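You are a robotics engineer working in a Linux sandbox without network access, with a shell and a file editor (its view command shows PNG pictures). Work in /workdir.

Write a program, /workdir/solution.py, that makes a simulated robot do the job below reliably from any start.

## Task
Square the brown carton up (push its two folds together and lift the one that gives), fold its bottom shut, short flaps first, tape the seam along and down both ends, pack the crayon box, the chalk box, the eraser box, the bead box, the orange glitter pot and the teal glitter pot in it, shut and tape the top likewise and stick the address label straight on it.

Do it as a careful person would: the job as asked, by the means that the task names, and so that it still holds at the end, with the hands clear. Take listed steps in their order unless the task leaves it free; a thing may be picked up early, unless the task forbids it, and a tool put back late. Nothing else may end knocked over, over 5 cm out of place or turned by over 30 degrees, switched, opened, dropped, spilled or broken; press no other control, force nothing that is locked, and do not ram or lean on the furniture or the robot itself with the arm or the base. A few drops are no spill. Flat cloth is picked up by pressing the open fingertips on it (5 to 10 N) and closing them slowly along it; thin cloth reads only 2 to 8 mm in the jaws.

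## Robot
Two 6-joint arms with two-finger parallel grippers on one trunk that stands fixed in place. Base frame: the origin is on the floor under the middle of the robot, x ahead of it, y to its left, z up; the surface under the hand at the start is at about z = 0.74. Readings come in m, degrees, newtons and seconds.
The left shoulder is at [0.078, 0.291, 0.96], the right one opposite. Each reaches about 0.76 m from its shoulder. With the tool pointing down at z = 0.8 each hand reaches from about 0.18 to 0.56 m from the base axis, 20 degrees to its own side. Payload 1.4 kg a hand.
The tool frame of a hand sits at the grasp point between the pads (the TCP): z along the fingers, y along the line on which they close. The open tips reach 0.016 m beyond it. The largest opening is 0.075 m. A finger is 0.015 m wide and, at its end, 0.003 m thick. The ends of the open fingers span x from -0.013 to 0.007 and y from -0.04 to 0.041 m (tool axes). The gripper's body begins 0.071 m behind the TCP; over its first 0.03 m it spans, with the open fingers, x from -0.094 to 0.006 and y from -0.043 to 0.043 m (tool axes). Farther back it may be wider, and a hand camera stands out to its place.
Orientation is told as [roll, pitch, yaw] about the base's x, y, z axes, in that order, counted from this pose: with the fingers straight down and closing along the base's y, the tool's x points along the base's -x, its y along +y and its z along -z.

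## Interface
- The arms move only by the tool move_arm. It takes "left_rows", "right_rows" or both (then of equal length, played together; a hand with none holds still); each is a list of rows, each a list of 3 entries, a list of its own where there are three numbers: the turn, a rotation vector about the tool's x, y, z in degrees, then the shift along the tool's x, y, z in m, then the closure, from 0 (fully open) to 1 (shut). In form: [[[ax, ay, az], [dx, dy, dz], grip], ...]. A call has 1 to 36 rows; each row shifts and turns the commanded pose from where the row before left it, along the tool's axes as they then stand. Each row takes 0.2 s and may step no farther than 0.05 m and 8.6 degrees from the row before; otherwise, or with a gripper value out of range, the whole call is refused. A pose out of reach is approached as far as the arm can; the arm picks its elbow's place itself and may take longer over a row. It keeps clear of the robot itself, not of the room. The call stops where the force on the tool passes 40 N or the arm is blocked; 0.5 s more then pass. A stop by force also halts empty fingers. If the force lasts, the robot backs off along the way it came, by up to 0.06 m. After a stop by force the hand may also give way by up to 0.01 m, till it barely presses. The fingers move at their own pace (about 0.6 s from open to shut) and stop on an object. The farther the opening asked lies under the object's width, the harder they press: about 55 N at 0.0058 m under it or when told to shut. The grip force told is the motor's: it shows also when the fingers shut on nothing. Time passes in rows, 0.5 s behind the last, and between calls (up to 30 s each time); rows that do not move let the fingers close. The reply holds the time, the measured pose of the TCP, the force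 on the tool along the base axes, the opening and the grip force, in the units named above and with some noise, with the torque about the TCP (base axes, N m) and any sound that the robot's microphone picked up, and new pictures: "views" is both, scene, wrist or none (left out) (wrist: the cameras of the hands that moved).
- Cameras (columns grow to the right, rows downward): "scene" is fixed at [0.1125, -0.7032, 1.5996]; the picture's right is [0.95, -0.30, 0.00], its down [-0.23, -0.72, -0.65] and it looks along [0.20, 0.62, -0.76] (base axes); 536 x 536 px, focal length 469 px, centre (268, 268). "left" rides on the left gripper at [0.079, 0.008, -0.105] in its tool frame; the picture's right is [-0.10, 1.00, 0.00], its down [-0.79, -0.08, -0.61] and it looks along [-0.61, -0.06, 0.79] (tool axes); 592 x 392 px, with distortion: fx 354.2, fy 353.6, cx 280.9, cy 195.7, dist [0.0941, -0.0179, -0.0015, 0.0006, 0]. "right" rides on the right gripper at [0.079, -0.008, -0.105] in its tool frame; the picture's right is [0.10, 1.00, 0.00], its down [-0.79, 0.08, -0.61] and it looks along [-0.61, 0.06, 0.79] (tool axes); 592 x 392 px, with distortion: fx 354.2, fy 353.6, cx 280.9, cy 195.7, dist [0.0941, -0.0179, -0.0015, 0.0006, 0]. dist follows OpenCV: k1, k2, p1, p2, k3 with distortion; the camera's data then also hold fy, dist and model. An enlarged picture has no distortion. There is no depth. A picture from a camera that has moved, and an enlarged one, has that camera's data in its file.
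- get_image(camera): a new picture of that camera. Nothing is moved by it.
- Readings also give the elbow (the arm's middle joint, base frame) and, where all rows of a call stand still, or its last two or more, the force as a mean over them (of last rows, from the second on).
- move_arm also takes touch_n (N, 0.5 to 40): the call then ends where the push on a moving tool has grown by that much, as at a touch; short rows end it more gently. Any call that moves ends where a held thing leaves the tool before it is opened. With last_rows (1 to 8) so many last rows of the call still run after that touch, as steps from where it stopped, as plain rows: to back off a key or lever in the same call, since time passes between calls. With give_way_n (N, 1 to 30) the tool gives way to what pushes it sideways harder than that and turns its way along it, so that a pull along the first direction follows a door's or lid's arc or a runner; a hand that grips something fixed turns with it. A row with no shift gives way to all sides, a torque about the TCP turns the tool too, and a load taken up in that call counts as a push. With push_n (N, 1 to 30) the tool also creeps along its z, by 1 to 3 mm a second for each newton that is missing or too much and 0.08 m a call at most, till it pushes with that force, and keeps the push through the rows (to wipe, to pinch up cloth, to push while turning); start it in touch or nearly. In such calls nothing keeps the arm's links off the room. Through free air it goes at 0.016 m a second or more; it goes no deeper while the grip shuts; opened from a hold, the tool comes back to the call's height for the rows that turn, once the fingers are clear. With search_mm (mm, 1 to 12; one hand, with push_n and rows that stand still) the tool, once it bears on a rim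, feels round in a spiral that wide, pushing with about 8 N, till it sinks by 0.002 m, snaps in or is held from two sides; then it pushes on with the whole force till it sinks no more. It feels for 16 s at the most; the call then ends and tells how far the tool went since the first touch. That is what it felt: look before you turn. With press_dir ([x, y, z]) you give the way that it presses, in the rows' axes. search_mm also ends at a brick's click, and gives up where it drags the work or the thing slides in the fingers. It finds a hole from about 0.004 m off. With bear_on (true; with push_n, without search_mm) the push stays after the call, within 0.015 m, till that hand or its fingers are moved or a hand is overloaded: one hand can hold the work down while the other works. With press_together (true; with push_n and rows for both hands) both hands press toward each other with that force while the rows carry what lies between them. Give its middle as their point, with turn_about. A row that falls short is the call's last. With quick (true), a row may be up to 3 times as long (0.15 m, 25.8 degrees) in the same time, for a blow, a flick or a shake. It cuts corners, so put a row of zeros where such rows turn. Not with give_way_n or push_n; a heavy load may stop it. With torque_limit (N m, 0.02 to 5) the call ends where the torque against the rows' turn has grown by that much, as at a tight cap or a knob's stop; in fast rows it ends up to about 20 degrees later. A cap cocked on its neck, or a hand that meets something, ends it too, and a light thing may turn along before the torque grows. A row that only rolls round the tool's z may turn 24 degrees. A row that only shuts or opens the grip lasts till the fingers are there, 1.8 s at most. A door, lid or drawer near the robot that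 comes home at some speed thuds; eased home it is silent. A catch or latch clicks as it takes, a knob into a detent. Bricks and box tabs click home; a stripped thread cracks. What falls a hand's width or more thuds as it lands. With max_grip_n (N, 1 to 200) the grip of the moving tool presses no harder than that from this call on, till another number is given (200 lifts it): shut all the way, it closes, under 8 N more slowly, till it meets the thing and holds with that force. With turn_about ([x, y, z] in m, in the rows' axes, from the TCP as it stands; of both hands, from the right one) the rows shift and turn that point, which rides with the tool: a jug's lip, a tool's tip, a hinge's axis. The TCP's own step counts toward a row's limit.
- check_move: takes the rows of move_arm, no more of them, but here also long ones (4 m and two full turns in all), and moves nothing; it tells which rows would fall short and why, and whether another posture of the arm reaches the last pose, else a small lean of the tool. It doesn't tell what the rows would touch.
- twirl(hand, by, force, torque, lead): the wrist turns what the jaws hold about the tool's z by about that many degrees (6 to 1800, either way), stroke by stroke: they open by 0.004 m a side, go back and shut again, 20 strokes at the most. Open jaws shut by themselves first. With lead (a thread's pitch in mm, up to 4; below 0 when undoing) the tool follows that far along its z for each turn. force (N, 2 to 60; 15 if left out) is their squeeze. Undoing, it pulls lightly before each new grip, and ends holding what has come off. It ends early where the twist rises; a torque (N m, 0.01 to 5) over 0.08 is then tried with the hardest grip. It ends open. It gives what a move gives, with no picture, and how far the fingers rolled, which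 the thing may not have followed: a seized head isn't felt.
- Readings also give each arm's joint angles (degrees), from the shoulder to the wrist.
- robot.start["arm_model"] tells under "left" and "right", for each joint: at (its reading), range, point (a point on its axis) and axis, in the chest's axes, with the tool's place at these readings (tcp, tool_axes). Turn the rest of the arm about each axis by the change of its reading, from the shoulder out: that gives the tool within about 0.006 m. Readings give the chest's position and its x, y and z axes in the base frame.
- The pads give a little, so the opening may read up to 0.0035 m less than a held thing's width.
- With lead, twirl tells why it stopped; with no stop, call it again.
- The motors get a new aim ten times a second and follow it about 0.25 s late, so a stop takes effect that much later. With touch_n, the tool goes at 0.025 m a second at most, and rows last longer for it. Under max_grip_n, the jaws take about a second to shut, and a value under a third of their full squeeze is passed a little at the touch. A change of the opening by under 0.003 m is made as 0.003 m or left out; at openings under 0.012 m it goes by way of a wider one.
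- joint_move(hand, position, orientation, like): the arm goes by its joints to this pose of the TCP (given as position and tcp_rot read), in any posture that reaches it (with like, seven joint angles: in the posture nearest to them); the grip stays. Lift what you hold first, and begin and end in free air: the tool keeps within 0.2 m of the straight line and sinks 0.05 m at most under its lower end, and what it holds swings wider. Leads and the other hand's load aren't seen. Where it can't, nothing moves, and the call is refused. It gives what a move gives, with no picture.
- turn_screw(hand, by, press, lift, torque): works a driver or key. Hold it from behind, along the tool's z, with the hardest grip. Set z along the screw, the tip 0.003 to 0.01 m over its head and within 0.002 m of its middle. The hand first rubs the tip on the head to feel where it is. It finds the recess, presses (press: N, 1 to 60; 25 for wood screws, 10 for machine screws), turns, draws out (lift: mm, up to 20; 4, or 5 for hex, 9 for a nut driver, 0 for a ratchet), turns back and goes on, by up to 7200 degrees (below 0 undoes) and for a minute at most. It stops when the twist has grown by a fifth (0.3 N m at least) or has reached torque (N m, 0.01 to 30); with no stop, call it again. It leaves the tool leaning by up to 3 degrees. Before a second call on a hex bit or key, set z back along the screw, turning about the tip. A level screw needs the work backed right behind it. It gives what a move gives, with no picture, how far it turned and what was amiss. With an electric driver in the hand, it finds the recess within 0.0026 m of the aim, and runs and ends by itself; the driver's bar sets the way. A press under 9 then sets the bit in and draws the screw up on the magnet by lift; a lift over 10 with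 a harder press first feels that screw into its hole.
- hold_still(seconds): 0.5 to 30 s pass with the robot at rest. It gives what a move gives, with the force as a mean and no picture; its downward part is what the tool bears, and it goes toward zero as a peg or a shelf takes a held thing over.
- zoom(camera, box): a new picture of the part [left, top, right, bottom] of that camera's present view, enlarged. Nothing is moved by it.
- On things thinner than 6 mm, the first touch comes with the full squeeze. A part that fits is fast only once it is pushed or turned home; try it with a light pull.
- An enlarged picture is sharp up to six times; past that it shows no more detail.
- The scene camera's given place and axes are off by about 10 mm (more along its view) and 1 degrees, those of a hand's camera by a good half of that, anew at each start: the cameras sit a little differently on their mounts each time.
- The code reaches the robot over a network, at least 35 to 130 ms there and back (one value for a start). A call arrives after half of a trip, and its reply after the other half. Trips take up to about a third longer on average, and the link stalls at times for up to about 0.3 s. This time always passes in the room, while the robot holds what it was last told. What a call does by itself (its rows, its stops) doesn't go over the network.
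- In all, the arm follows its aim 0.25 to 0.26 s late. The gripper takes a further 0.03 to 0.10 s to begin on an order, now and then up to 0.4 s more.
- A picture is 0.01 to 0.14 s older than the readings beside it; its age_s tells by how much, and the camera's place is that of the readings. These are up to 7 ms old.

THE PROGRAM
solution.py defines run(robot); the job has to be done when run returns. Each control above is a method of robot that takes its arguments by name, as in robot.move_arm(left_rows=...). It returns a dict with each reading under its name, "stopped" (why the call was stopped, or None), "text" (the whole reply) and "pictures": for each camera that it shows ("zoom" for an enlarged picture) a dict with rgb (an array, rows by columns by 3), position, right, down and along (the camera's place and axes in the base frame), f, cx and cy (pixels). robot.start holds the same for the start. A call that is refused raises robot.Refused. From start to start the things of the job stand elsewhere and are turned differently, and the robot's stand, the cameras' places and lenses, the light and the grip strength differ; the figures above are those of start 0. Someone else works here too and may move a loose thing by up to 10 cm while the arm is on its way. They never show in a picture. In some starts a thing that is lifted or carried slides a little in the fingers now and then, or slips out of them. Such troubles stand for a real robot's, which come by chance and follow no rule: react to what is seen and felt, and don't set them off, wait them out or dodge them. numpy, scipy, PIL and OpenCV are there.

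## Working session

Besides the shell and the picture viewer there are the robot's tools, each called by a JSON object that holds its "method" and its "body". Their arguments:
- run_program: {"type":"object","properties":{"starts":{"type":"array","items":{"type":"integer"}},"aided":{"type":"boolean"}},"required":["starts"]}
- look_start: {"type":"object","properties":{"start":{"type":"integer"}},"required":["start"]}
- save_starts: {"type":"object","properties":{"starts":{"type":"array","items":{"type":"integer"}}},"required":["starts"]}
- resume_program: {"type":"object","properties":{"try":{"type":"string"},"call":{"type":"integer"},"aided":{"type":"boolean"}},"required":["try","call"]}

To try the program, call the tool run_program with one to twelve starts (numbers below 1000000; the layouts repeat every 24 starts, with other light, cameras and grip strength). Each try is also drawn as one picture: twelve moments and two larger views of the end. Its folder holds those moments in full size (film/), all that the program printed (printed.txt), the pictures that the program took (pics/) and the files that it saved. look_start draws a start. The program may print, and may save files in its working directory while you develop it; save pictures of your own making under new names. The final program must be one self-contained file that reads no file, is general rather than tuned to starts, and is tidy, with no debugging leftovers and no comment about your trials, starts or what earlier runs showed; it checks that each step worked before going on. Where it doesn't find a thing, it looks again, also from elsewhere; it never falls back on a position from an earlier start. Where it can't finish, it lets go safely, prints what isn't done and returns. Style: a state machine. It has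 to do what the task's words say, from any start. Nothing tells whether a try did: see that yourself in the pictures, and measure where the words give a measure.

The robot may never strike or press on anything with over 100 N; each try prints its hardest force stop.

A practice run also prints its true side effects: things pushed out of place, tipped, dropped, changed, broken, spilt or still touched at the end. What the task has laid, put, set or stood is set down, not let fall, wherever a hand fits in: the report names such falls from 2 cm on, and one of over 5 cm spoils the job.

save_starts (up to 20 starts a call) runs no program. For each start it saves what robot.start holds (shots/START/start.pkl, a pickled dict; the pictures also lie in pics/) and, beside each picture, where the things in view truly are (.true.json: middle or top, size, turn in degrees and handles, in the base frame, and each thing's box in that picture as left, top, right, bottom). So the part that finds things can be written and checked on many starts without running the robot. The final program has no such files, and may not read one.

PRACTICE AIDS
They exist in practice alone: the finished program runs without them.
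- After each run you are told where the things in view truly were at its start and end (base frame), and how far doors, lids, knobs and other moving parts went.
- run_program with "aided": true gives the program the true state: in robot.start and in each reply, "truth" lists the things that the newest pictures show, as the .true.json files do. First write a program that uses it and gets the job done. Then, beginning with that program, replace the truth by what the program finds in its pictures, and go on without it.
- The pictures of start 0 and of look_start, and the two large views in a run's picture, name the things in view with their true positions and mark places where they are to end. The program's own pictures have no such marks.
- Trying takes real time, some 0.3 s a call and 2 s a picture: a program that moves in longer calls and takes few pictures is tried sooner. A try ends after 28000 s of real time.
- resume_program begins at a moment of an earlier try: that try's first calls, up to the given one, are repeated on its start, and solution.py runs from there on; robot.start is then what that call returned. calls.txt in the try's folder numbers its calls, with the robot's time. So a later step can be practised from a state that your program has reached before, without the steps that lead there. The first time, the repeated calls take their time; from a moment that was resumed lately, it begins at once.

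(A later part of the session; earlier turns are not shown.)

```bash
cd /workdir && cat src/a_head.py src/d_body.py
```

```text
"""Erect, tape, pack, close and label a carton with two soft arms.

The job is a state machine (class Job). The arms first calibrate themselves on the flat carton.
Lengths are in metres, angles in degrees, places in the robot's base frame.
"""
import re
from collections import Counter, namedtuple
from contextlib import suppress

import cv2
import numpy as np
from scipy import ndimage
from scipy.optimize import least_squares
from scipy.spatial.transform import Rotation, Slerp

X, Y, Z = np.eye(3)
HANDS = ("left", "right")
SIDE = {"left": 1.0, "right": -1.0}
TABLE = 0.74


class Trouble(Exception):
    """A step did not work and could not be put right."""


# ---------------------------------------------------------------- geometry

def vec(*numbers):
    return np.array(numbers, float)


def norm(v):
    return float(np.linalg.norm(v))


def unit(v):
    return np.asarray(v, float) / (np.linalg.norm(v, axis=-1, keepdims=True) + 1e-12)


def dot(a, b):
    return (a * b).sum(-1)


def sin(degrees):
    return np.sin(np.radians(degrees))


def cos(degrees):
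    return np.cos(np.radians(degrees))


def angle_of(x, y):
    return np.degrees(np.arctan2(y, x))


def heading(v):
    return float(angle_of(v[0], v[1]))


def wrap(angle, period=360.0):
    return (angle + period / 2) % period - period / 2


def rot(axis, degrees):
    x, y, z = unit(axis)
    cross = np.array([[0, -z, y], [z, 0, -x], [-y, x, 0]])
    return np.eye(3) + sin(degrees) * cross + (1 - cos(degrees)) * cross @ cross


def rotvec(R):
    return np.degrees(Rotation.from_matrix(R).as_rotvec())


def from_rotvec(v):
    return rot(v, norm(v))


def axes(z, x=None, y=None):
    """Right-handed axes from the z axis and a hint for one of the others."""
    z = unit(z)
    y = unit(np.cross(z, x)) if x is not None else unit(np.asarray(y, float) - np.dot(y, z) * z)
    return np.column_stack([np.cross(y, z), y, z])


class Pose(namedtuple("Pose", "p R")):
    """A place and a turn. `a @ b` chains poses, `a @ points` maps points out of the frame."""

    def __matmul__(self, other):
        if isinstance(other, Pose):
            return Pose(self.p + self.R @ other.p, self.R @ other.R)
        return self.p + np.asarray(other, float) @ self.R.T

    def inverse(self):
        return Pose(-self.R.T @ self.p, self.R.T)

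    def local(self, points):
        return (np.asarray(points, float) - self.p) @ self.R

    def shifted(self, by):
        return Pose(self.p + by, self.R)

    def turned(self, R, about):
        return Pose(about + R @ (self.p - about), R @ self.R)

    def toward(self, other, part):
        turn = from_rotvec(part * rotvec(self.R.T @ other.R))
        return Pose(self.p + part * (other.p - self.p), self.R @ turn)

    @property
    def yaw(self):
        return heading(self.R[:, 0])


def stack(poses):
    return Pose(np.array([pose.p for pose in poses]), np.array([pose.R for pose in poses]))


def level(x, y, z, yaw):
    return Pose(vec(x, y, z), rot(Z, yaw))


Block = namedtuple("Block", "pose half")


def block(frame, low, high):
    """The box between two corners of a frame."""
    low, high = np.asarray(low, float), np.asarray(high, float)
    return Block(Pose(frame @ ((low + high) / 2), frame.R), np.abs(high - low) / 2)


def moved(box, frame):
    return Block(frame @ box.pose, box.half)


def distance_to(box, points):
    beyond = np.abs(box.pose.local(points)) - box.half
    return np.linalg.norm(np.maximum(beyond, 0), axis=-1) + np.minimum(beyond.max(-1), 0)


def corners_of(box):
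    return box.pose @ (vec(*[(x, y, z) for x in (-1, 1) for y in (-1, 1) for z in (-1, 1)]) * box.half)


def gap(box, others):
    """The least distance between the corners of one box and the others, or theirs and it."""
    return min(distance_to(a, corners_of(b)).min() for other in others for a, b in ((box, other), (other, box)))


def near(frame, other, distance, turn):
    return norm((frame.p - other.p)[:2]) < distance and abs(wrap(frame.yaw - other.yaw)) < turn


def inside(corners, points):
    """How far points lie inside a convex outline."""
    sides = unit(np.roll(corners, -1, 0) - corners)
    return dot(points[..., None, :2] - corners, sides[:, ::-1] * vec(-1, 1)).min(-1)


BASE = level(0, 0, 0, 0)


# ---------------------------------------------------------------- moving and looking

STAND = block(BASE, (-.16, -.44, .5), (.16, .44, .935))
MAST = block(BASE, (-.16, -.05, .8), (-.03, .05, 1.7))
CLUTTER = block(BASE, (.15, -1, .5), (1.2, 1, .80))
PARK = {"left": Pose(vec(.24, .56, .95), rot(Z, 40) @ DOWN), "right": Pose(vec(.13, -.6, .95), rot(Z, -62) @ DOWN)}
TABLE_TOP = block(BASE, (.15, -1, .5), (1.2, 1, TABLE))
HAND_ROOM, ELBOW_ROOM, FREE_AIR = .025, .018, .022
FREE = np.zeros(3)
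SIGHT = unit(vec(0, -.15, 1))
ATTITUDES = np.array([pointing(toward, tilt, roll) for toward in range(-120, 121, 20) for tilt in (12, 24, 36, 48, 60, 72)
                      for roll in range(-180, 180, 30)])


def crowding(rooms, enough=18):
    """The cost of the poses on a way (last axis) that have less than enough room."""
    return (np.maximum(enough - rooms, 0) ** 2).sum(-1)


def smoothest(rooms, costs=0.0):
    """One attitude for each row of rooms, with room in each and little turning between them."""
    turns = np.degrees(np.arccos(np.clip((np.einsum("aij,bij->ab", ATTITUDES, ATTITUDES) - 1) / 2, -1, 1)))
    total, choices = 30 * ATTITUDES[:, 2, 2], []
    for cost in crowding(rooms[:, :, None]) + costs:
        steps = total + .04 * turns ** 2
        choices.append(steps.argmin(1))
        total = steps.min(1) + cost
    chosen = [total.argmin()]
    for choice in choices[:0:-1]:
        chosen.insert(0, choice[chosen[0]])
    log("  attitudes", ints([r[c] for r, c in zip(rooms, chosen)]), ints(100 * ATTITUDES[chosen[0], :, 2]), ints(100 * ATTITUDES[chosen[-1], :, 2]))
    return ATTITUDES[chosen]


class Body:
    """Both arms and the cameras, worked in true coordinates."""

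    def __init__(self, robot):
        self.robot = robot
        self.arms = {hand: Arm(hand, robot.start) for hand in HANDS}
        self.left, self.right = self.arms["left"], self.arms["right"]
        self.scene = Camera(robot.start["pictures"]["scene"])
        self.scene_error = BASE
        self.gains = {name: colour_gains(Camera(picture).rgb) for name, picture in robot.start["pictures"].items()}
        self.things, self.heard = {}, ""
        self.random = np.random.default_rng(1)

    def read(self, reply):
        for arm in self.arms.values():
            arm.read(reply)
        self.heard += "".join(re.findall("heard:.*", reply["text"]))
        return reply

    def other(self, hand):
        return self.right if hand == "left" else self.left

    def play(self, paths, **options):
        """Run rows of (motor angles, grip, force) for one or both hands.

        Each joint is told a little more than wanted, to make up for its friction."""
        count = max(len(path) for path in paths.values())
        commands = {hand: [] for hand in paths}
        for hand, path in paths.items():
            arm = self.arms[hand]
            aim, lead = arm.aim, arm.lead
            for q, grip, force in list(path) + [path[-1]] * (count - len(path)):
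                pushed = np.clip(lead + 4 * (q - aim), np.minimum(lead, -FRICTION), np.maximum(lead, FRICTION))
                aim, lead, bias = q, pushed, arm.bias_for(q, force)
                p, R, _, _ = chain(hand, np.clip(aim + lead + bias, LIMITS[:, 0] + .5, LIMITS[:, 1] - .5))
                commands[hand].append((Pose(p[0], R[0]), grip, aim, lead, bias, force))
        steps, origins = {hand: [] for hand in paths}, []
        for k in range(count):
            spans = {hand: (commands[hand][k - 1][0] if k else self.arms[hand].sent, commands[hand][k][0])
                     for hand in paths}
            parts = int(max(max(norm(b.p - a.p) / .0495, norm(rotvec(a.R.T @ b.R)) / 8.5)
                            for a, b in spans.values())) + 1
            origins += [k] * parts
            for hand, (a, b) in spans.items():
                steps[hand] += [(a.toward(b, (n + 1) / parts),) + commands[hand][k][1:] for n in range(parts)]
        for first in range(0, len(origins), 36):
            stopped = self.send({hand: rows[first:first + 36] for hand, rows in steps.items()}, options)
            if stopped:
                harmless = re.search(r"row (\d+).*(the held thing left|short by 0\.00)", stopped)
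                if not harmless or any(self.arms[hand].held and self.arms[hand].width < .01 for hand in paths):
                    raise Trouble(stopped[:100])
                done = origins[min(first + int(harmless[1]), len(origins)) - 1] + ("short" in harmless[2])
                if done < count:
                    self.play({hand: path[min(done, len(path) - 1):] for hand, path in paths.items()}, **options)
                return

    def send(self, steps, options):
        """One call of the robot; gives the reason if it ended early."""
        arguments = dict(options)
        for hand, rows in steps.items():
            arm = self.arms[hand]
            arguments[hand + "_rows"] = []
            for pose, arm.grip, arm.aim, arm.lead, arm.bias, arm.force in rows:
                step = arm.sent.inverse() @ pose
                arguments[hand + "_rows"].append([rotvec(step.R).tolist(), step.p.tolist(), float(arm.grip)])
                arm.sent = pose
        reply = self.read(self.robot.move_arm(**arguments))
        stopped = reply["stopped"] or next((line for line in reply["text"].splitlines() if "out of reach" in line), None)
        if stopped:
            self.left.astray = self.right.astray = True
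            for hand in steps:
                arm = self.arms[hand]
                arm.sent, arm.aim, arm.force = read_pose(reply, hand), arm.q, np.zeros(3)
                arm.lead = arm.bias = np.zeros(6)
        return stopped

    def move(self, left=None, right=None, speed=.15, spin=35, **options):
        """Take the hands through poses in straight lines, in step with each other.

        An entry is a pose, a grip, a force to press with, or a tuple of these."""
        ways = {hand: way if isinstance(way, list) else [way]
                for hand, way in (("left", left), ("right", right)) if way is not None}
        paths = {hand: [] for hand in ways}
        now = {hand: [self.arms[hand].aimed, self.arms[hand].grip, self.arms[hand].force] for hand in ways}
        for k in range(max(len(way) for way in ways.values())):
            goals = {hand: list(now[hand]) for hand in ways}
            for hand, way in ways.items():
                entry = way[min(k, len(way) - 1)]
                for part in entry if type(entry) is tuple else [entry]:
                    goals[hand][0 if isinstance(part, Pose) else 1 + np.ndim(part)] = part
            rows = int(max(max(norm(goals[hand][0].p - now[hand][0].p) / speed,
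                               norm(rotvec(now[hand][0].R.T @ goals[hand][0].R)) / spin,
                               norm(goals[hand][2] - now[hand][2]) / 12)
                           for hand in ways) * 5 - 1e-3) + 1
            for hand, (goal, grip, force) in goals.items():
                start, _, before = now[hand]
                paths[hand] += [(start.toward(goal, part), grip, before + part * (force - before))
                                for part in np.arange(1, rows + 1) / rows]
            now = goals
        self.play({hand: list(self.arms[hand].in_joints(path)) for hand, path in paths.items()}, **options)

    def settle(self, *hands, within=.0015, tries=3):
        """In free air, work off what friction and load have left of the way."""
        for _ in range(tries):
            paths = {}
            for arm in (self.arms[hand] for hand in hands):
                pose, aimed = arm.pose, arm.aimed
                if norm(pose.p - aimed.p) + .002 * norm(rotvec(pose.R.T @ aimed.R)) > within + .001:
                    short = arm.aim - arm.q + WIND_UP * arm.strain
                    way = np.sign(short)
                    enough = np.maximum(way * arm.lead + np.abs(short), np.minimum(
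                        .85 * FRICTION, way * arm.strain + 1.7 * FRICTION))
                    arm.lead = np.where(np.abs(short) > .12, way * np.minimum(enough, 4 + arm.weight), arm.lead)
                    paths[arm.hand] = [(arm.aim, arm.grip, arm.force)] * 2
            if not paths:
                return
            self.play(paths)

    def bear(self, hand, way, along=vec(1, 1, 1)):
        """Go through (pose, force) steps against something that yields, pressing harder where the hand lags along these axes."""
        more = np.zeros(3)
        for pose, force in way:
            self.move(**{hand: (pose, force + more)}, speed=.06)
            more = more + .7 * along * self.arms[hand].wanting; arms("bear", [hand])
            more *= min(1, 5 / (norm(more) + 1e-9))

    def drag(self, lefts, rights, force):
        """Press a thing on the table with both hands and lead it through poses, pulling harder where they lag."""
        pulls = np.zeros((2, 3))
        for poses in [*zip(lefts, rights), (lefts[-1], rights[-1])]:
            self.move(*((pose, pull - force * Z) for pose, pull in zip(poses, pulls)), speed=.05, spin=20); arms("drag")
            pulls = (pulls + .5 * vec(self.left.wanting, self.right.wanting) * vec(1, 1, 0)).clip(-3, 3)

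    def clamp(self, lefts, rights, force):
        """Lead a thing between the two hands' fingertips through poses, as long as it stays between them.

        They press along the line between them as it is at each step, or else the soft arms would skew."""
        span = norm(lefts[0] @ TIP - rights[0] @ TIP)
        for left, right in zip([lefts[0], *lefts], [rights[0], *rights]):
            axis = unit(self.left.tip - self.right.tip)
            self.move((left, -force * axis), (right, force * axis), speed=.05, spin=20); arms("clamp")
            if norm(self.left.tip - self.right.tip) < span - .022:
                return

    def shut(self, hand, force=200):
        """Close the jaws with at most this force, and wait until they are at rest."""
        for _ in range(4):
            before = self.arms[hand].width
            self.move(**{hand: [1] * 3}, max_grip_n=force)
            if before - self.arms[hand].width < .001:
                return

    def wait(self, seconds):
        self.read(self.robot.hold_still(seconds=seconds))

    def clearance(self, hand, q, obstacles, partner=None, width=None, touched=()):
        """For each row of motor angles, the least distance of the arm and its load from things.

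        Only the fingertips may meet what is `touched`; `partner` is the other arm's motor angles."""
        middles, radii = self.arms[hand].balls(q, width)
        gaps = [(distance_to(box, middles) - radii).min(1) for box in obstacles]
        gaps += [np.delete(distance_to(box, middles) - radii, TIP_BALLS, 1).min(1) + .004 for box in touched]
        slim = np.minimum(radii[4:], .022)
        gaps += [(distance_to(box, middles[:, 4:]) - slim).min(1) for box in (STAND, MAST)]
        own = np.linalg.norm(middles[:, 9:, None] - middles[:, None, :3], axis=-1)
        gaps.append((own - radii[9:, None] - radii[:3]).min((1, 2)) - .04)
        if partner is not None:
            theirs, their_radii = self.other(hand).balls(partner)
            apart = np.linalg.norm(middles[:, :, None] - theirs[0], axis=-1)
            mine, other = (size + ELBOW_ROOM * (np.arange(len(size)) < 6) for size in (radii, their_radii))
            gaps.append((apart - mine[:, None] - other).min((1, 2)) - HAND_ROOM)
        return np.min(gaps, 0)

    def ease(self, hand, poses, obstacles=(), **more):
        """For a stack of poses: the room at each, in degrees or millimetres, whichever is less."""
        q = self.arms[hand].angles(poses)
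        room = room_in_joints(q)
        hopeful = room > -5
        if hopeful.any():
            room[hopeful] = np.minimum(room[hopeful], 1000 * self.clearance(hand, q[hopeful], obstacles, **more) + 5)
        return room

    def easiest(self, hand, ways, obstacles=(), **more):
        """For ways of equally many poses: the least room on each."""
        poses = stack([pose for way in ways for pose in way])
        return self.ease(hand, poses, obstacles, **more).reshape(len(ways), -1).min(1)

    def rooms(self, hand, points, obstacles, touched):
        """The room for shut fingertips at each point (rows) in each attitude; `touched` has a list for each point."""
        return np.array([self.ease(hand, tip_at(point, ATTITUDES), obstacles, width=0, touched=there)
                         for point, there in zip(points, touched)])

    def attitude(self, hand, points, obstacles, touched, partners, upright=30):
        """The tool axes with the most room for shut fingertips at these points, wherever the other arm is."""
        rooms = self.rooms(hand, points, obstacles, touched)
        chosen = np.argsort(-np.min(rooms, 0))[:250]
        rooms = [room[chosen] for room in rooms] + [
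            self.ease(hand, tip_at(point, ATTITUDES[chosen]), width=0, partner=q) for q in partners for point in points[1:]]
        best = np.argmin(crowding(np.transpose(rooms)) + upright * ATTITUDES[chosen, 2, 2])
        log("  attitude", hand, ints(np.array(rooms)[:, best]), ints(100 * ATTITUDES[chosen[best], :, 2]))
        return ATTITUDES[chosen[best]]

    @property
    def outlines(self):
        """What a hand in free air keeps away from."""
        return [CLUTTER, *(getattr(thing, "hull", thing) for thing in self.things.values())]

    @property
    def surroundings(self):
        """All things but the carton."""
        return [thing for name, thing in self.things.items() if name != "carton"]

    @property
    def solids(self):
        """The same in detail, for a hand that is in among it."""
        return [TABLE_TOP, *(part for thing in self.things.values() for part in getattr(thing, "panels", [thing]))]

    def way_out(self, hand, q, width=None):
        """Motor angles of a short straight way from these angles into free air."""
        arm, more = self.arms[hand], dict(partner=self.other(hand).q, width=width)
        if self.clearance(hand, q[None], self.outlines, **more)[0] > FREE_AIR:
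            return q[None]
        pose, count = arm.pose_at(q), 1500
        mix, scatter, length = self.random.uniform((0, 0, .015), (1, 1, .2), (count, 3)).T[:, :, None]
        shift = length * unit(mix * Z - (1 - mix) * pose.R[:, 2] + .5 * scatter * self.random.normal(size=(count, 3)))
        turn = 2.5 * length * scatter * self.random.normal(size=(count, 3))

        def angles(chosen, parts):
            R = Rotation.from_rotvec((turn[chosen, None] * parts[:, None] ** 2).reshape(-1, 3)).as_matrix()
            tips = pose @ TIP + (shift[chosen, None] * parts[:, None]).reshape(-1, 3)
            return arm.angles(tip_at(tips, R @ pose.R))

        least_room = min(3.0, room_in_joints(q))
        ends = angles(np.arange(count), np.ones(1))
        lack = np.maximum(FREE_AIR - self.clearance(hand, ends, self.outlines, **more),
                          .01 * (least_room - room_in_joints(ends))).clip(0)
        cost = length[:, 0] + .1 * np.linalg.norm(turn, axis=1) + 20 * lack
        chosen, parts = np.argsort(cost)[:160], np.linspace(0, 1, 11)
        ways = angles(chosen, parts)
        gaps = self.clearance(hand, ways, self.solids, **more).reshape(len(chosen), -1)
        wanted = np.minimum(.015, gaps[:, :1] + .25 * length[chosen] * parts)
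        lack = np.maximum(wanted - gaps, .01 * (least_room - room_in_joints(ways).reshape(gaps.shape))).max(1)
        best = np.argmin(cost[chosen] + 20 * lack)
        if lack[best] > .004 or cost[chosen[best]] > .25: log("way_out", hand, "lack %.3f cost %.2f start %.3f" % (lack[best], cost[chosen[best]], gaps[0, 0]))
        return ways.reshape(len(chosen), -1, 6)[best]

    def route(self, hand, start, goal, width=None):
        """Motor angles of a way through free air: straight, or by one or two stops."""
        more = dict(obstacles=self.outlines, partner=self.other(hand).q, width=width)
        ends = np.array([start, goal])
        at_ends = self.clearance(hand, ends, **more) - .003
        room = min(3.0, *room_in_joints(ends))

        def shortfall(stops):
            q = np.vstack([np.linspace(a, b, int(np.abs(b - a).max() / 2.5) + 2) for a, b in zip(stops, stops[1:])])
            wanted = np.minimum(.03, (at_ends + .0007 * np.abs(q[:, None] - ends).max(-1)).min(1))
            return max((wanted - self.clearance(hand, q, **more)).max(), .01 * (room - room_in_joints(q).min()))

        ways = [[start, goal]]
        for k in range(400):
            spread = vec(20, 22, 22, 25, 18, 10) * (.2 + k / 200)
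            parts = [self.random.uniform(.15, .85)] if k % 2 else [.15, .85]
            lifted = spread * (self.random.normal(size=6) - vec(0, .7, .2, .3, 0, 0))
            ways.append([start] + [start + part * (goal - start) + lifted
                                   + .4 * spread * self.random.normal(size=6) for part in parts] + [goal])
        ways.sort(key=lambda stops: sum(norm((b - a) * vec(2, 2, 2, 1, 1, .5)) for a, b in zip(stops, stops[1:])))
        best, least = None, np.inf
        for k in range(1200):
            stops = ways[k] if k < len(ways) else [start, *(
                stop + 5 * self.random.normal(size=6) for stop in (best if len(best) > 2 else ways[1])[1:-1]), goal]
            lack = shortfall(stops)
            if lack < least:
                best, least = stops, lack
            if least <= .00001 * k:
                return best
        raise Trouble(f"no free way for the {hand} arm")

    def leave(self, hand):
        """Draw the hand out from among things."""
        self.follow(hand, [(self.way_out(hand, self.arms[hand].aim), .45, self.arms[hand].grip)])

    def regain(self, hand):
        """Rows are steps from the commanded pose, which is only roughly known after a stop. So name it outright."""
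        arm = self.arms[hand]
        self.leave(hand)
        turn = Rotation.from_matrix(arm.sent.R @ DOWN).as_euler("xyz", degrees=True)
        with suppress(self.robot.Refused):
            reply = self.robot.joint_move(hand=hand, position=arm.sent.p.tolist(), orientation=turn.tolist(), like=arm.joints)
            arm.astray = bool(self.read(reply)["stopped"])

    def travel(self, hand, pose, grip=None, pace=1.0):
        """Go to a pose through free air, round whatever is in the way."""
        arm = self.arms[hand]
        if arm.astray:
            self.regain(hand)
        goal = arm.angles(pose)
        if room_in_joints(goal) < -3:
            raise Trouble(f"the {hand} arm cannot reach")
        width = None if grip is None else WIDEST * (1 - grip)
        out, into = self.way_out(hand, arm.aim), self.way_out(hand, goal, width)[::-1]
        across = self.route(hand, out[-1], into[0], None if grip is None else max(width, arm.width))
        grip = arm.grip if grip is None else grip
        self.follow(hand, [(out, .45, arm.grip), (np.array(across), pace, grip), (into, .45, grip)])

    def follow(self, hand, legs):
        """Run legs of (stops, pace, grip), straight in the motors' angles from stop to stop."""
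        path = []
        for stops, pace, grip in legs:
            if len(stops) < 2:
                continue
            q = np.vstack([np.linspace(a, b, 12, endpoint=False) for a, b in zip(stops, stops[1:])] + [stops[-1]])
            p, R, _, _ = chain(hand, q)
            turns = Rotation.from_matrix(R[:-1].transpose(0, 2, 1) @ R[1:]).magnitude()
            rows = np.max([np.linalg.norm(np.diff(p, axis=0), axis=1) / .042, np.degrees(turns) / 7.5,
                           np.abs(np.diff(q, axis=0)).max(1) / 11], 0) / pace
            rows = np.r_[0, np.cumsum(rows)]
            times = np.r_[np.linspace(0, rows[-1], int(rows[-1]) + 2)[1:], rows[-1]]
            path += [(vec(*(np.interp(t, rows, joint) for joint in q.T)), grip, FREE) for t in times]
        if path:
            self.play({hand: path})

    def approach(self, hand, pose, grip=None, back=.05):
        """Travel to where a straight run along the fingers leads to the pose."""
        self.travel(hand, drawn_back(pose, back), grip)
        self.settle(hand)

    def park(self, *hands):
        for hand in hands:
            if norm(self.arms[hand].aimed.p - PARK[hand].p) > .03:
                self.travel(hand, PARK[hand])

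    def eye(self, hand):
        """The true pose of a hand's camera in the tool's axes."""
        arm = self.arms[hand]
        return Pose(arm.mount.p + arm.errors[16:19], from_rotvec(arm.errors[19:22]) @ arm.mount.R)

    def picture(self, name, box=None):
        """A picture, or an enlarged part of one, in the table's usual colours and with the camera's true pose."""
        if box is None:
            camera = Camera(self.robot.get_image(camera=name)["pictures"][name])
        else:
            camera = Camera(self.robot.zoom(camera=name, box=[int(side) for side in box])["pictures"]["zoom"])
        self.gains[name] = colour_gains(camera.rgb, self.gains[name])
        if self.gains[name] is not None:
            camera.rgb = camera.rgb * self.gains[name].astype(np.float32)
        camera.pose = self.scene_error @ camera.pose if name == "scene" else self.arms[name].pose @ self.eye(name)
        for arm in self.arms.values():
            middles, radii = arm.balls(arm.q[None])
            camera.hide(middles[0], radii)
        return camera

    def look(self, around, size=.25):
        """The scene camera's picture, enlarged round a point."""
        seen = self.scene.placed(self.scene_error @ self.scene.pose)
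        rows, columns = seen.clear.shape
        half = min(seen.f[0] * size / norm(around - seen.pose.p), rows / 2 - 1)
        u, v = np.clip(seen.project(around), half, vec(columns, rows) - half - 1)
        return self.picture("scene", (u - half, v - half, u + half, v + half))

    def overview(self):
        """The scene camera's whole picture at twice its size, pieced together from four."""
        v, u = (side // 2 for side in self.scene.clear.shape)
        pieces = [[self.picture("scene", (left, top, left + u, top + v)) for left in (0, u)] for top in (0, v)]
        camera = pieces[0][0]
        camera.rgb, camera.clear = (np.vstack([np.hstack([getattr(piece, part) for piece in row]) for row in pieces])
                                    for part in ("rgb", "clear"))
        return camera

    def viewpoint(self, hand, target, distance, R):
        """The tool pose with these axes whose camera has the target over the fingertips."""
        return Pose(target - R @ (self.eye(hand) @ (distance * SIGHT)), R)

    def lookout(self, hand, target, distance, side=Z):
        """The tool pose from which a hand's camera sees a target, from as near and as much from one side as the arm easily gets."""
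        arm, views = self.arms[hand], []
        for farther in (0, .25, .5, .8):
            poses = self.viewpoint(hand, target, distance * (1 + farther), ATTITUDES)
            rooms = self.ease(hand, poses, self.outlines, partner=self.other(hand).q)
            costs = (crowding(rooms[:, None], 28) + 300 * ATTITUDES @ self.eye(hand).R @ SIGHT @ unit(side)
                     + .15 * np.abs(arm.angles(poses) - arm.aim).sum(1) + 500 * farther)
            views.append((costs.min(), Pose(poses.p[costs.argmin()], poses.R[costs.argmin()])))
        return min(views, key=lambda view: view[0])[1]

    def view(self, hand, target, distance=.28, side=Z):
        self.travel(hand, self.lookout(hand, target, distance, side), 0)
        self.wait(.5)
        return self.picture(hand)

    @property
    def idle(self):
        """The hands that neither hold nor press anything."""
        return [hand for hand, arm in self.arms.items() if arm.held is None and not arm.pinching and not arm.force.any()]

    def unblock(self, points):
        """Park the idle hands that hide some of these points from the scene camera."""
        eye = self.scene.pose.p
        for hand in self.idle:
            middles, radii = self.arms[hand].balls(self.arms[hand].q[None])
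            if (np.linalg.norm(np.cross(unit(points - eye)[:, None], middles[0] - eye), axis=-1) < radii).any(1).mean() > .08:
                self.park(hand)
```

```bash
cd /workdir && cat src/f_carton.py src/g1_square.py
```

```text
# ---------------------------------------------------------------- the opened carton

LONG, SHORT, FLAP, SKIN = .2135, .1535, .075, .0018
NEAR, FAR, RIGHT, LEFT = range(4)
HINGE_HEIGHT = (.0425, .0425, .0465, .0465)
HALF_WIDTH = (SHORT / 2, SHORT / 2, LONG / 2, LONG / 2)
SLIT = .0035


class Carton(namedtuple("Carton", "pose corner upper lower")):
    """The carton about its middle: x along the long walls, z toward the flaps being worked on.

    `corner` is the angle between its walls. `upper` and `lower` hold the angles of the flaps at the
    two ends (0 open, 90 shut), named as they stand for taping: the short ones NEAR and FAR, then
    the long ones RIGHT and LEFT."""

    def hinge(self, side, end=1):
        """A flap's hinge: x points into the carton, z along the open flap."""
        across = SHORT / 2 * vec(cos(self.corner), sin(self.corner), 0)
        place, yaw = [(-LONG / 2 * X, self.corner - 90), (LONG / 2 * X, self.corner + 90),
                      (-across, 90), (across, -90)][side]
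        turn = rot(Z, yaw) if end > 0 else rot(Z, yaw) @ rot(X, 180)
        return self.pose @ Pose(place + end * HINGE_HEIGHT[side] * Z, turn)

    def flap_frame(self, side, end=1, angle=None):
        angle = (self.upper if end > 0 else self.lower)[side] if angle is None else angle
        return self.hinge(side, end) @ Pose(np.zeros(3), rot(Y, angle))

    def flap(self, side, end=1, angle=None):
        half = HALF_WIDTH[side] - SLIT
        return block(self.flap_frame(side, end, angle), (-SKIN, -half, 0), (SKIN, half, FLAP))

    def flaps_up(self, but):
        """The upper flaps that still stand, but for one."""
        return [self.flap(side) for side in range(4) if side != but and self.upper[side] < 80]

    def wall(self, side):
        half = HALF_WIDTH[side]
        return block(self.hinge(side), (-SKIN, -half, -2 * HINGE_HEIGHT[side]), (SKIN, half, 0))

    @property
    def walls(self):
        return [self.wall(side) for side in range(4)]

    @property
    def panels(self):
        return self.walls + [self.flap(side, end) for end in (1, -1) for side in range(4)]

    @property
    def hull(self):
        """The smallest box along its own axes that holds it."""
        points = self.pose.local(np.vstack([corners_of(panel) for panel in self.panels]))
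        return block(self.pose, points.min(0), points.max(0))

    def on_flap(self, side, angle, radius=.055, along=0.0):
        """Where a fingertip is when it bears on the outside of an upper flap."""
        return self.flap_frame(side, 1, angle) @ vec(-.004, along, radius)

    def folded(self, sides, angle):
        return self._replace(upper=tuple(angle if side in sides else was for side, was in enumerate(self.upper)))


OPEN, SHUT = (0.0,) * 4, (90.0,) * 4


def standing(x, y, yaw, corner=90.0, upper=OPEN, lower=OPEN):
    """The carton standing on its lower flaps, open or shut."""
    height = HINGE_HEIGHT[LEFT] + (FLAP if lower == OPEN else SKIN)
    return Carton(level(x, y, TABLE + height, yaw), corner, upper, lower)


# ---------------------------------------------------------------- sliding, squaring and standing up

FLAT = block(BASE, (-.18, -.1215, 0), (.18, .1215, .013))
FLAT_PRESSES = [(vec(*a, .012), vec(*b, .012)) for a, b in (
    ((-.15, 0), (.15, 0)), ((-.08, 0), (.15, 0)), ((-.15, .09), (.15, -.09)), ((-.15, -.09), (.15, .09)), ((-.15, .09), (.15, .09)),
    ((-.15, -.09), (.15, -.09)), ((-.08, .09), (.08, -.09)), ((-.08, -.09), (.08, .09)), ((.07, -.09), (.07, .09)))]
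CARTON_CLAMPS = [(vec(-LONG / 2 - .003, 0, -.015), vec(LONG / 2 + .003, 0, -.015))] + [
    (vec(x, SHORT / 2 + .003, -.015), vec(x, -SHORT / 2 - .003, -.015)) for x in (-.05, -.02, 0, .02, .05)]


def sliding_way(start, goal, shape, card):
    """Frames from one place to another, bent away from the card. `shape` is the thing's block in its frame."""
    way = [start]
    steps = int(max(norm(goal.p - start.p) / .02, abs(wrap(goal.yaw - start.yaw)) / 8)) + 1
    for step in range(steps):
        way.append(start.toward(goal, (step + 1) / steps))
        while gap(moved(shape, way[-1]), [card]) < .012:
            way[-1] = way[-1].shifted(-.003 * X)
    return way


def slide(body, way, shape, pairs):
    """Slide a thing through frames with a fingertip of each hand, at the best of these pairs of points, as far as the
    arms allow. The flat carton is pressed from above. The opened one is pressed from two sides, and best behind its
    middle, or else its front edge digs in. Returns the frame that it has come to."""
    touched = [[TABLE_TOP, moved(shape, frame)] for frame in way]
    plans = []
    for pair in pairs + [pair[::-1] for pair in pairs]:
        spots = np.array([frame @ np.array(pair) for frame in way])
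        apart = (spots[:, 0] - spots[:, 1])[:, 1] > -.03
        ahead = 0 if shape is FLAT else dot(spots[0].mean(0) - way[0].p, unit(way[-1].p - way[0].p))
        if apart[:2].all():
            rooms = [body.rooms(hand, spots[:, k], body.surroundings, touched) for k, hand in enumerate(HANDS)]
            least = np.minimum.accumulate(np.where(apart, np.min([room.max(1) for room in rooms], 0), -9))
            count = int((least > 6).sum())
            liking = .01 * least[count - 1] + .3 * min(spots[:max(count, 1), :, 0].min(), .34) - 5 * max(ahead, -.02)
            plans.append((count + liking, count, spots, rooms))
    for _, count, spots, rooms in sorted(plans, key=lambda plan: -plan[0]):
        if count < 2:
            break
        pushes = np.tile(-Z, (count, 2, 1)) if shape is FLAT else unit(spots[:count, ::-1] - spots[:count])
        poses = [[tip_at(*both) for both in zip(spots[:, k], smoothest(rooms[k][:count], -25 * pushes[:, k] @ ATTITUDES[:, :, 2].T))]
                 for k in range(2)]
        gaps = [body.clearance("left", body.left.angles(left)[None], [], body.right.angles(right), 0)[0]
                for left, right in zip(*poses)]
        count = int((np.minimum.accumulate(gaps) > .003).sum())
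        if count < 2:
            continue
        log("  slide", count, "of", len(way), ints(1000 * way[0].local(spots[0]).ravel()), ints(1000 * np.array(gaps)))
        first, last = ([poses[k][n].shifted(-.018 * pushes[n, k]) for k in range(2)] for n in (0, count - 1))
        for hand, pose in zip(HANDS, first):
            body.approach(hand, pose.shifted(.015 * Z), 1, 0)
        body.move(*([first[k], poses[k][0]] for k in range(2)), speed=.04)
        if shape is FLAT:
            body.drag(poses[0][:count], poses[1][:count], 4)
        else:
            body.clamp(poses[0][:count], poses[1][:count], 9)
        body.move(*([(pose, FREE), pose.shifted(.02 * Z)] for pose in last), speed=.06)
        return way[count - 1]
    raise Trouble("the carton cannot be slid")


class Squaring:
    """The left fingertip backs the fold that stays; the right one pushes the other fold, lifts it and leads
    it over the top, well beyond square, because the board springs back.

    The layers part only if both folds are pushed just between them. So each hand slides in on the table,
    leaning so far, and with its jaws so wide, that the leading edge of a fingertip is at that height."""

    OPENING = ((28, 7), (36, 6), (46, 5), (60, 4), (75, 3), (90, 3), (105, 3), (115, 3), (126, 3))
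    PITCHES = (-20, -10, 0, 10, 20, 30)

    def __init__(self, body, flat):
        self.body, self.flat, self.pitch, self.room = body, flat, {}, 99.0
        for hand, keys in (("left", lambda: [self.above("left"), *map(self.backing, (15, 75, 105, 126)), *self.retreat("left")]),
                           ("right", lambda: [self.above("right"), self.finger("right", .2, .003, 30),
                                              *map(self.leading, (25, 60, 90, 126)), *self.retreat("right")])):
            ways = []
            for self.pitch[hand] in self.PITCHES:
                ways.append(keys())
            rooms = body.easiest(hand, ways, [body.things["card"], body.things["feeder"]], width=0)
            best = np.argmin(crowding(rooms[:, None], 14) + np.abs(self.PITCHES))
            self.pitch[hand], self.room = self.PITCHES[best], min(self.room, rooms[best])

    def finger(self, hand, x, z, lean):
        R, pitch = rot(Z, 90) @ rot(X, lean) @ DOWN, self.pitch[hand]
        return self.flat @ tip_at(vec(x, 0, z) - .007 * abs(sin(pitch)) * R[:, 2], R @ rot(Y, pitch))

    def above(self, hand, height=.05):
        return self.finger(hand, -.197, height, -35) if hand == "left" else self.finger(hand, .198, height, 30)

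    @staticmethod
    def fold(corner):
        """Where the fold that stays is: once its wall is steep it is pushed along, to keep the other in reach."""
        return np.interp(corner, (70, 115), (-.18, -.125))

    def backing(self, corner):
        """The left hand leans so far that the wall has room to hang over it."""
        x, z, lean = (np.interp(corner, (15, 60, 90, 105, 126), column) for column in (
            (.004, .004, .004, .007, .011), (.003, .003, .012, .012, .01), (35, 40, 44, 49, 60)))
        return self.finger("left", self.fold(corner) - x, z, -lean)

    def leading(self, corner):
        return self.finger("right", self.fold(corner) + LONG + SHORT * cos(corner) + .002 * sin(corner),
                           .002 + SHORT * sin(corner), np.interp(corner, (30, 60, 90, 135), (18, 25, 40, 35)))

    def retreat(self, hand):
        if hand == "left":
            return [self.finger("left", self.fold(126) - x, z, lean) for x, z, lean in ((.03, .03, -52), (.06, .08, -38))]
        return [self.leading(126).shifted(self.flat.R @ vec(x, 0, z)) for x, z in ((.01, .03), (.06, .075), (.16, .09))]

    def lying(self, corner, fold=-.125):
        middle = vec(fold + LONG / 2 + SHORT / 2 * cos(corner), 0, SKIN + SHORT / 2 * sin(corner))
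        return Carton(self.flat @ Pose(middle, rot(X, 90)), corner, OPEN, OPEN)

    def reach(self, width):
        self.body.travel("left", self.above("left"), 1)
        self.body.travel("right", self.above("right"), closure(width))

    def pop(self, force):
        """Push the folds together and lift one; tell whether it gave, and else lay it down again."""
        body, along = self.body, self.flat.R[:, 0]
        left, right = (lambda *key, hand=hand: self.finger(hand, *key) for hand in HANDS)
        body.move(self.above("left", .015), self.above("right", .017))
        body.settle("left", "right")
        body.move([(self.above("left", .001), -2 * Z), left(-.184, .001, -35), *[force * along - Z] * 2],
                  [(self.above("right", .0035), -2 * Z), (right(.188, .004, 30), -along - Z), *[-force * along - Z] * 2], speed=.03)
        flat_span = norm(body.left.tip - body.right.tip); arms("pressed %.1f" % (1000 * flat_span))
        for x, z, lean in ((.186, .03, 20), (.184, .041, 18), (.181, .052, 18), (.178, .063, 18)):
            body.move(right=(right(x, z, lean), -force * along), speed=.035); arms("lifted %.1f" % (1000 * norm(body.left.tip - body.right.tip)))
            if norm(body.left.tip - body.right.tip) < flat_span - .003:
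                return True
        body.move([3 * along, (self.above("left", .015), FREE)],
                  [(right(.188, .008, 30), -3 * along), (self.above("right", .017), FREE)], speed=.05)
        return False

    def open(self):
        body, along = self.body, self.flat.R[:, 0]
        body.move([(self.backing(corner), force * along) for corner, force in self.OPENING],
                  [(self.leading(corner), 1, -force * along - 3 * Z * (corner > 70)) for corner, force in self.OPENING],
                  speed=.07); dbg("at 126")
        body.move(FREE, [(pose, FREE) for pose in self.retreat("right")], speed=.1)
        body.move(left=self.retreat("left"), speed=.1)


def toppled(tube):
    """The open tube when it has fallen on one of its long walls."""
    half = SHORT / 2 * sin(tube.corner) + SKIN
    height = tube.pose.p[2] - TABLE
    return [Carton(tube.pose @ Pose(vec(0, side * (half + height), half - height), rot(X, 90)), corner, OPEN, OPEN)
            for side, corner in ((1, 180 - tube.corner), (-1, tube.corner))]


class StandingUp:
    """A hand pinches the open flap that lies on top, lifts the carton by it and stands it on its other end.

    The hand has to come from above. So its lower finger first tips the carton up until the flap is in line with
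    the jaws (parts -1 to 0 of the way); only then do they shut."""

    DEPTH = .048
    PARTS = (.1, .2, .3, .4, .5, .6, .7, .8, .9, 1)

    def __init__(self, body, hand, side, lying, upright):
        self.body, self.hand, self.arm = body, hand, body.arms[hand]
        self.start, self.end = lying.hinge(side), upright.hinge(side)
        self.turn = wrap(heading(self.end.R[:, 1]) - heading(self.start.R[:, 1]))
        self.corners = self.start.local(corners_of(lying.hull))
        self.pivot = vec(self.corners[:, 0].max(), 0, self.corners[:, 2].min())
        options = [(slope, lean, flip, skew, along) for slope in (15, 25, 35, 45) for lean in (-10, 0, 8, 15) for flip in (1, -1)
                   for skew in range(-60, 61, 15) for along in self.start.local(lying.pose.p)[1] + vec(-.02, .02)]
        rooms = np.minimum(
            body.easiest(hand, [[self.before(option), self.pose(-1, option)] for option in options], lying.flaps_up(side), width=WIDEST),
            body.easiest(hand, [[*(self.pose(part, option) for part in (0, .35, .6, .9, 1)), self.after(option)] for option in options],
                         body.surroundings, width=.02))
        best = np.argmin(crowding(rooms[:, None], 12) + [1.5 * slope + .1 * (lean - 3) ** 2 + .3 * abs(skew) for slope, lean, _, skew, _ in options])
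        self.option, self.room = options[best], rooms[best]

    def opening(self, part, option):
        return 0 if part > 0 else min(self.DEPTH * np.tan(np.radians(8 - part * (option[0] - 8))) + .02 - .015 * part, WIDEST)

    def pose(self, part, option):
        slope, lean, flip, skew, along = option
        tipped = slope - 8
        pitch = np.interp(part, [-1, 0, .7, 1], [0, tipped, 85, 90])
        R = rot(Z, self.turn * np.interp(part, [.25, .9], [0, 1])) @ self.start.R @ rot(Y, -pitch)
        p = self.start @ (self.pivot - rot(Y, -min(pitch, tipped)) @ self.pivot)
        p += np.interp(part, [.1, .9], [0, 1]) * (self.end.p - p)
        p[2] = TABLE - (self.corners @ R[2]).min() + np.interp(part, [0, .1, .7, .9, 1], [0, .025, .033, .017, 0])
        bend = np.interp(part, [0, .1, 1], [0, 8, lean])
        edge = Pose(p, R @ rot(Y, -bend)) @ Pose(FLAP * Z, rot(Y, -np.interp(part, [-1, 0, .1], [slope, 8, 0])))
        above = max(self.opening(part, option) / 2 - SKIN, 0)
        return edge @ tip_at(vec(-above, along, -self.DEPTH), axes(sin(skew) * Y - cos(skew) * Z, y=flip * X))

    def before(self, option):
        return self.pose(-1, option).shifted(.055 * self.start.R[:, 2] + (.0005 * option[0] - .02) * Z)

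    def after(self, option):
        return self.pose(1, option).shifted(.055 * Z)

    def move(self, way, **more):
        self.body.move(**{self.hand: way}, **more)

    def stand(self):
        log("  stand", self.option, round(self.room))
        way = [(self.pose(part, self.option), closure(self.opening(part, self.option))) for part in (-1, -.75, -.5, -.25, 0)]
        self.body.approach(self.hand, self.before(self.option), way[0][1], 0)
        self.move([way[0][0].shifted(-.003 * Z), *way, 1, 1, 1], speed=.06); dbg("pinched")
        if not .001 < self.arm.width < .008:
            raise Trouble("the flap is not between the jaws")
        self.move([self.pose(part, self.option) for part in self.PARTS], speed=.1, spin=30); dbg("stood")
        self.body.settle(self.hand, tries=1)
        self.move([closure(.04)] * 3)
        self.move(self.after(self.option), speed=.08)
```

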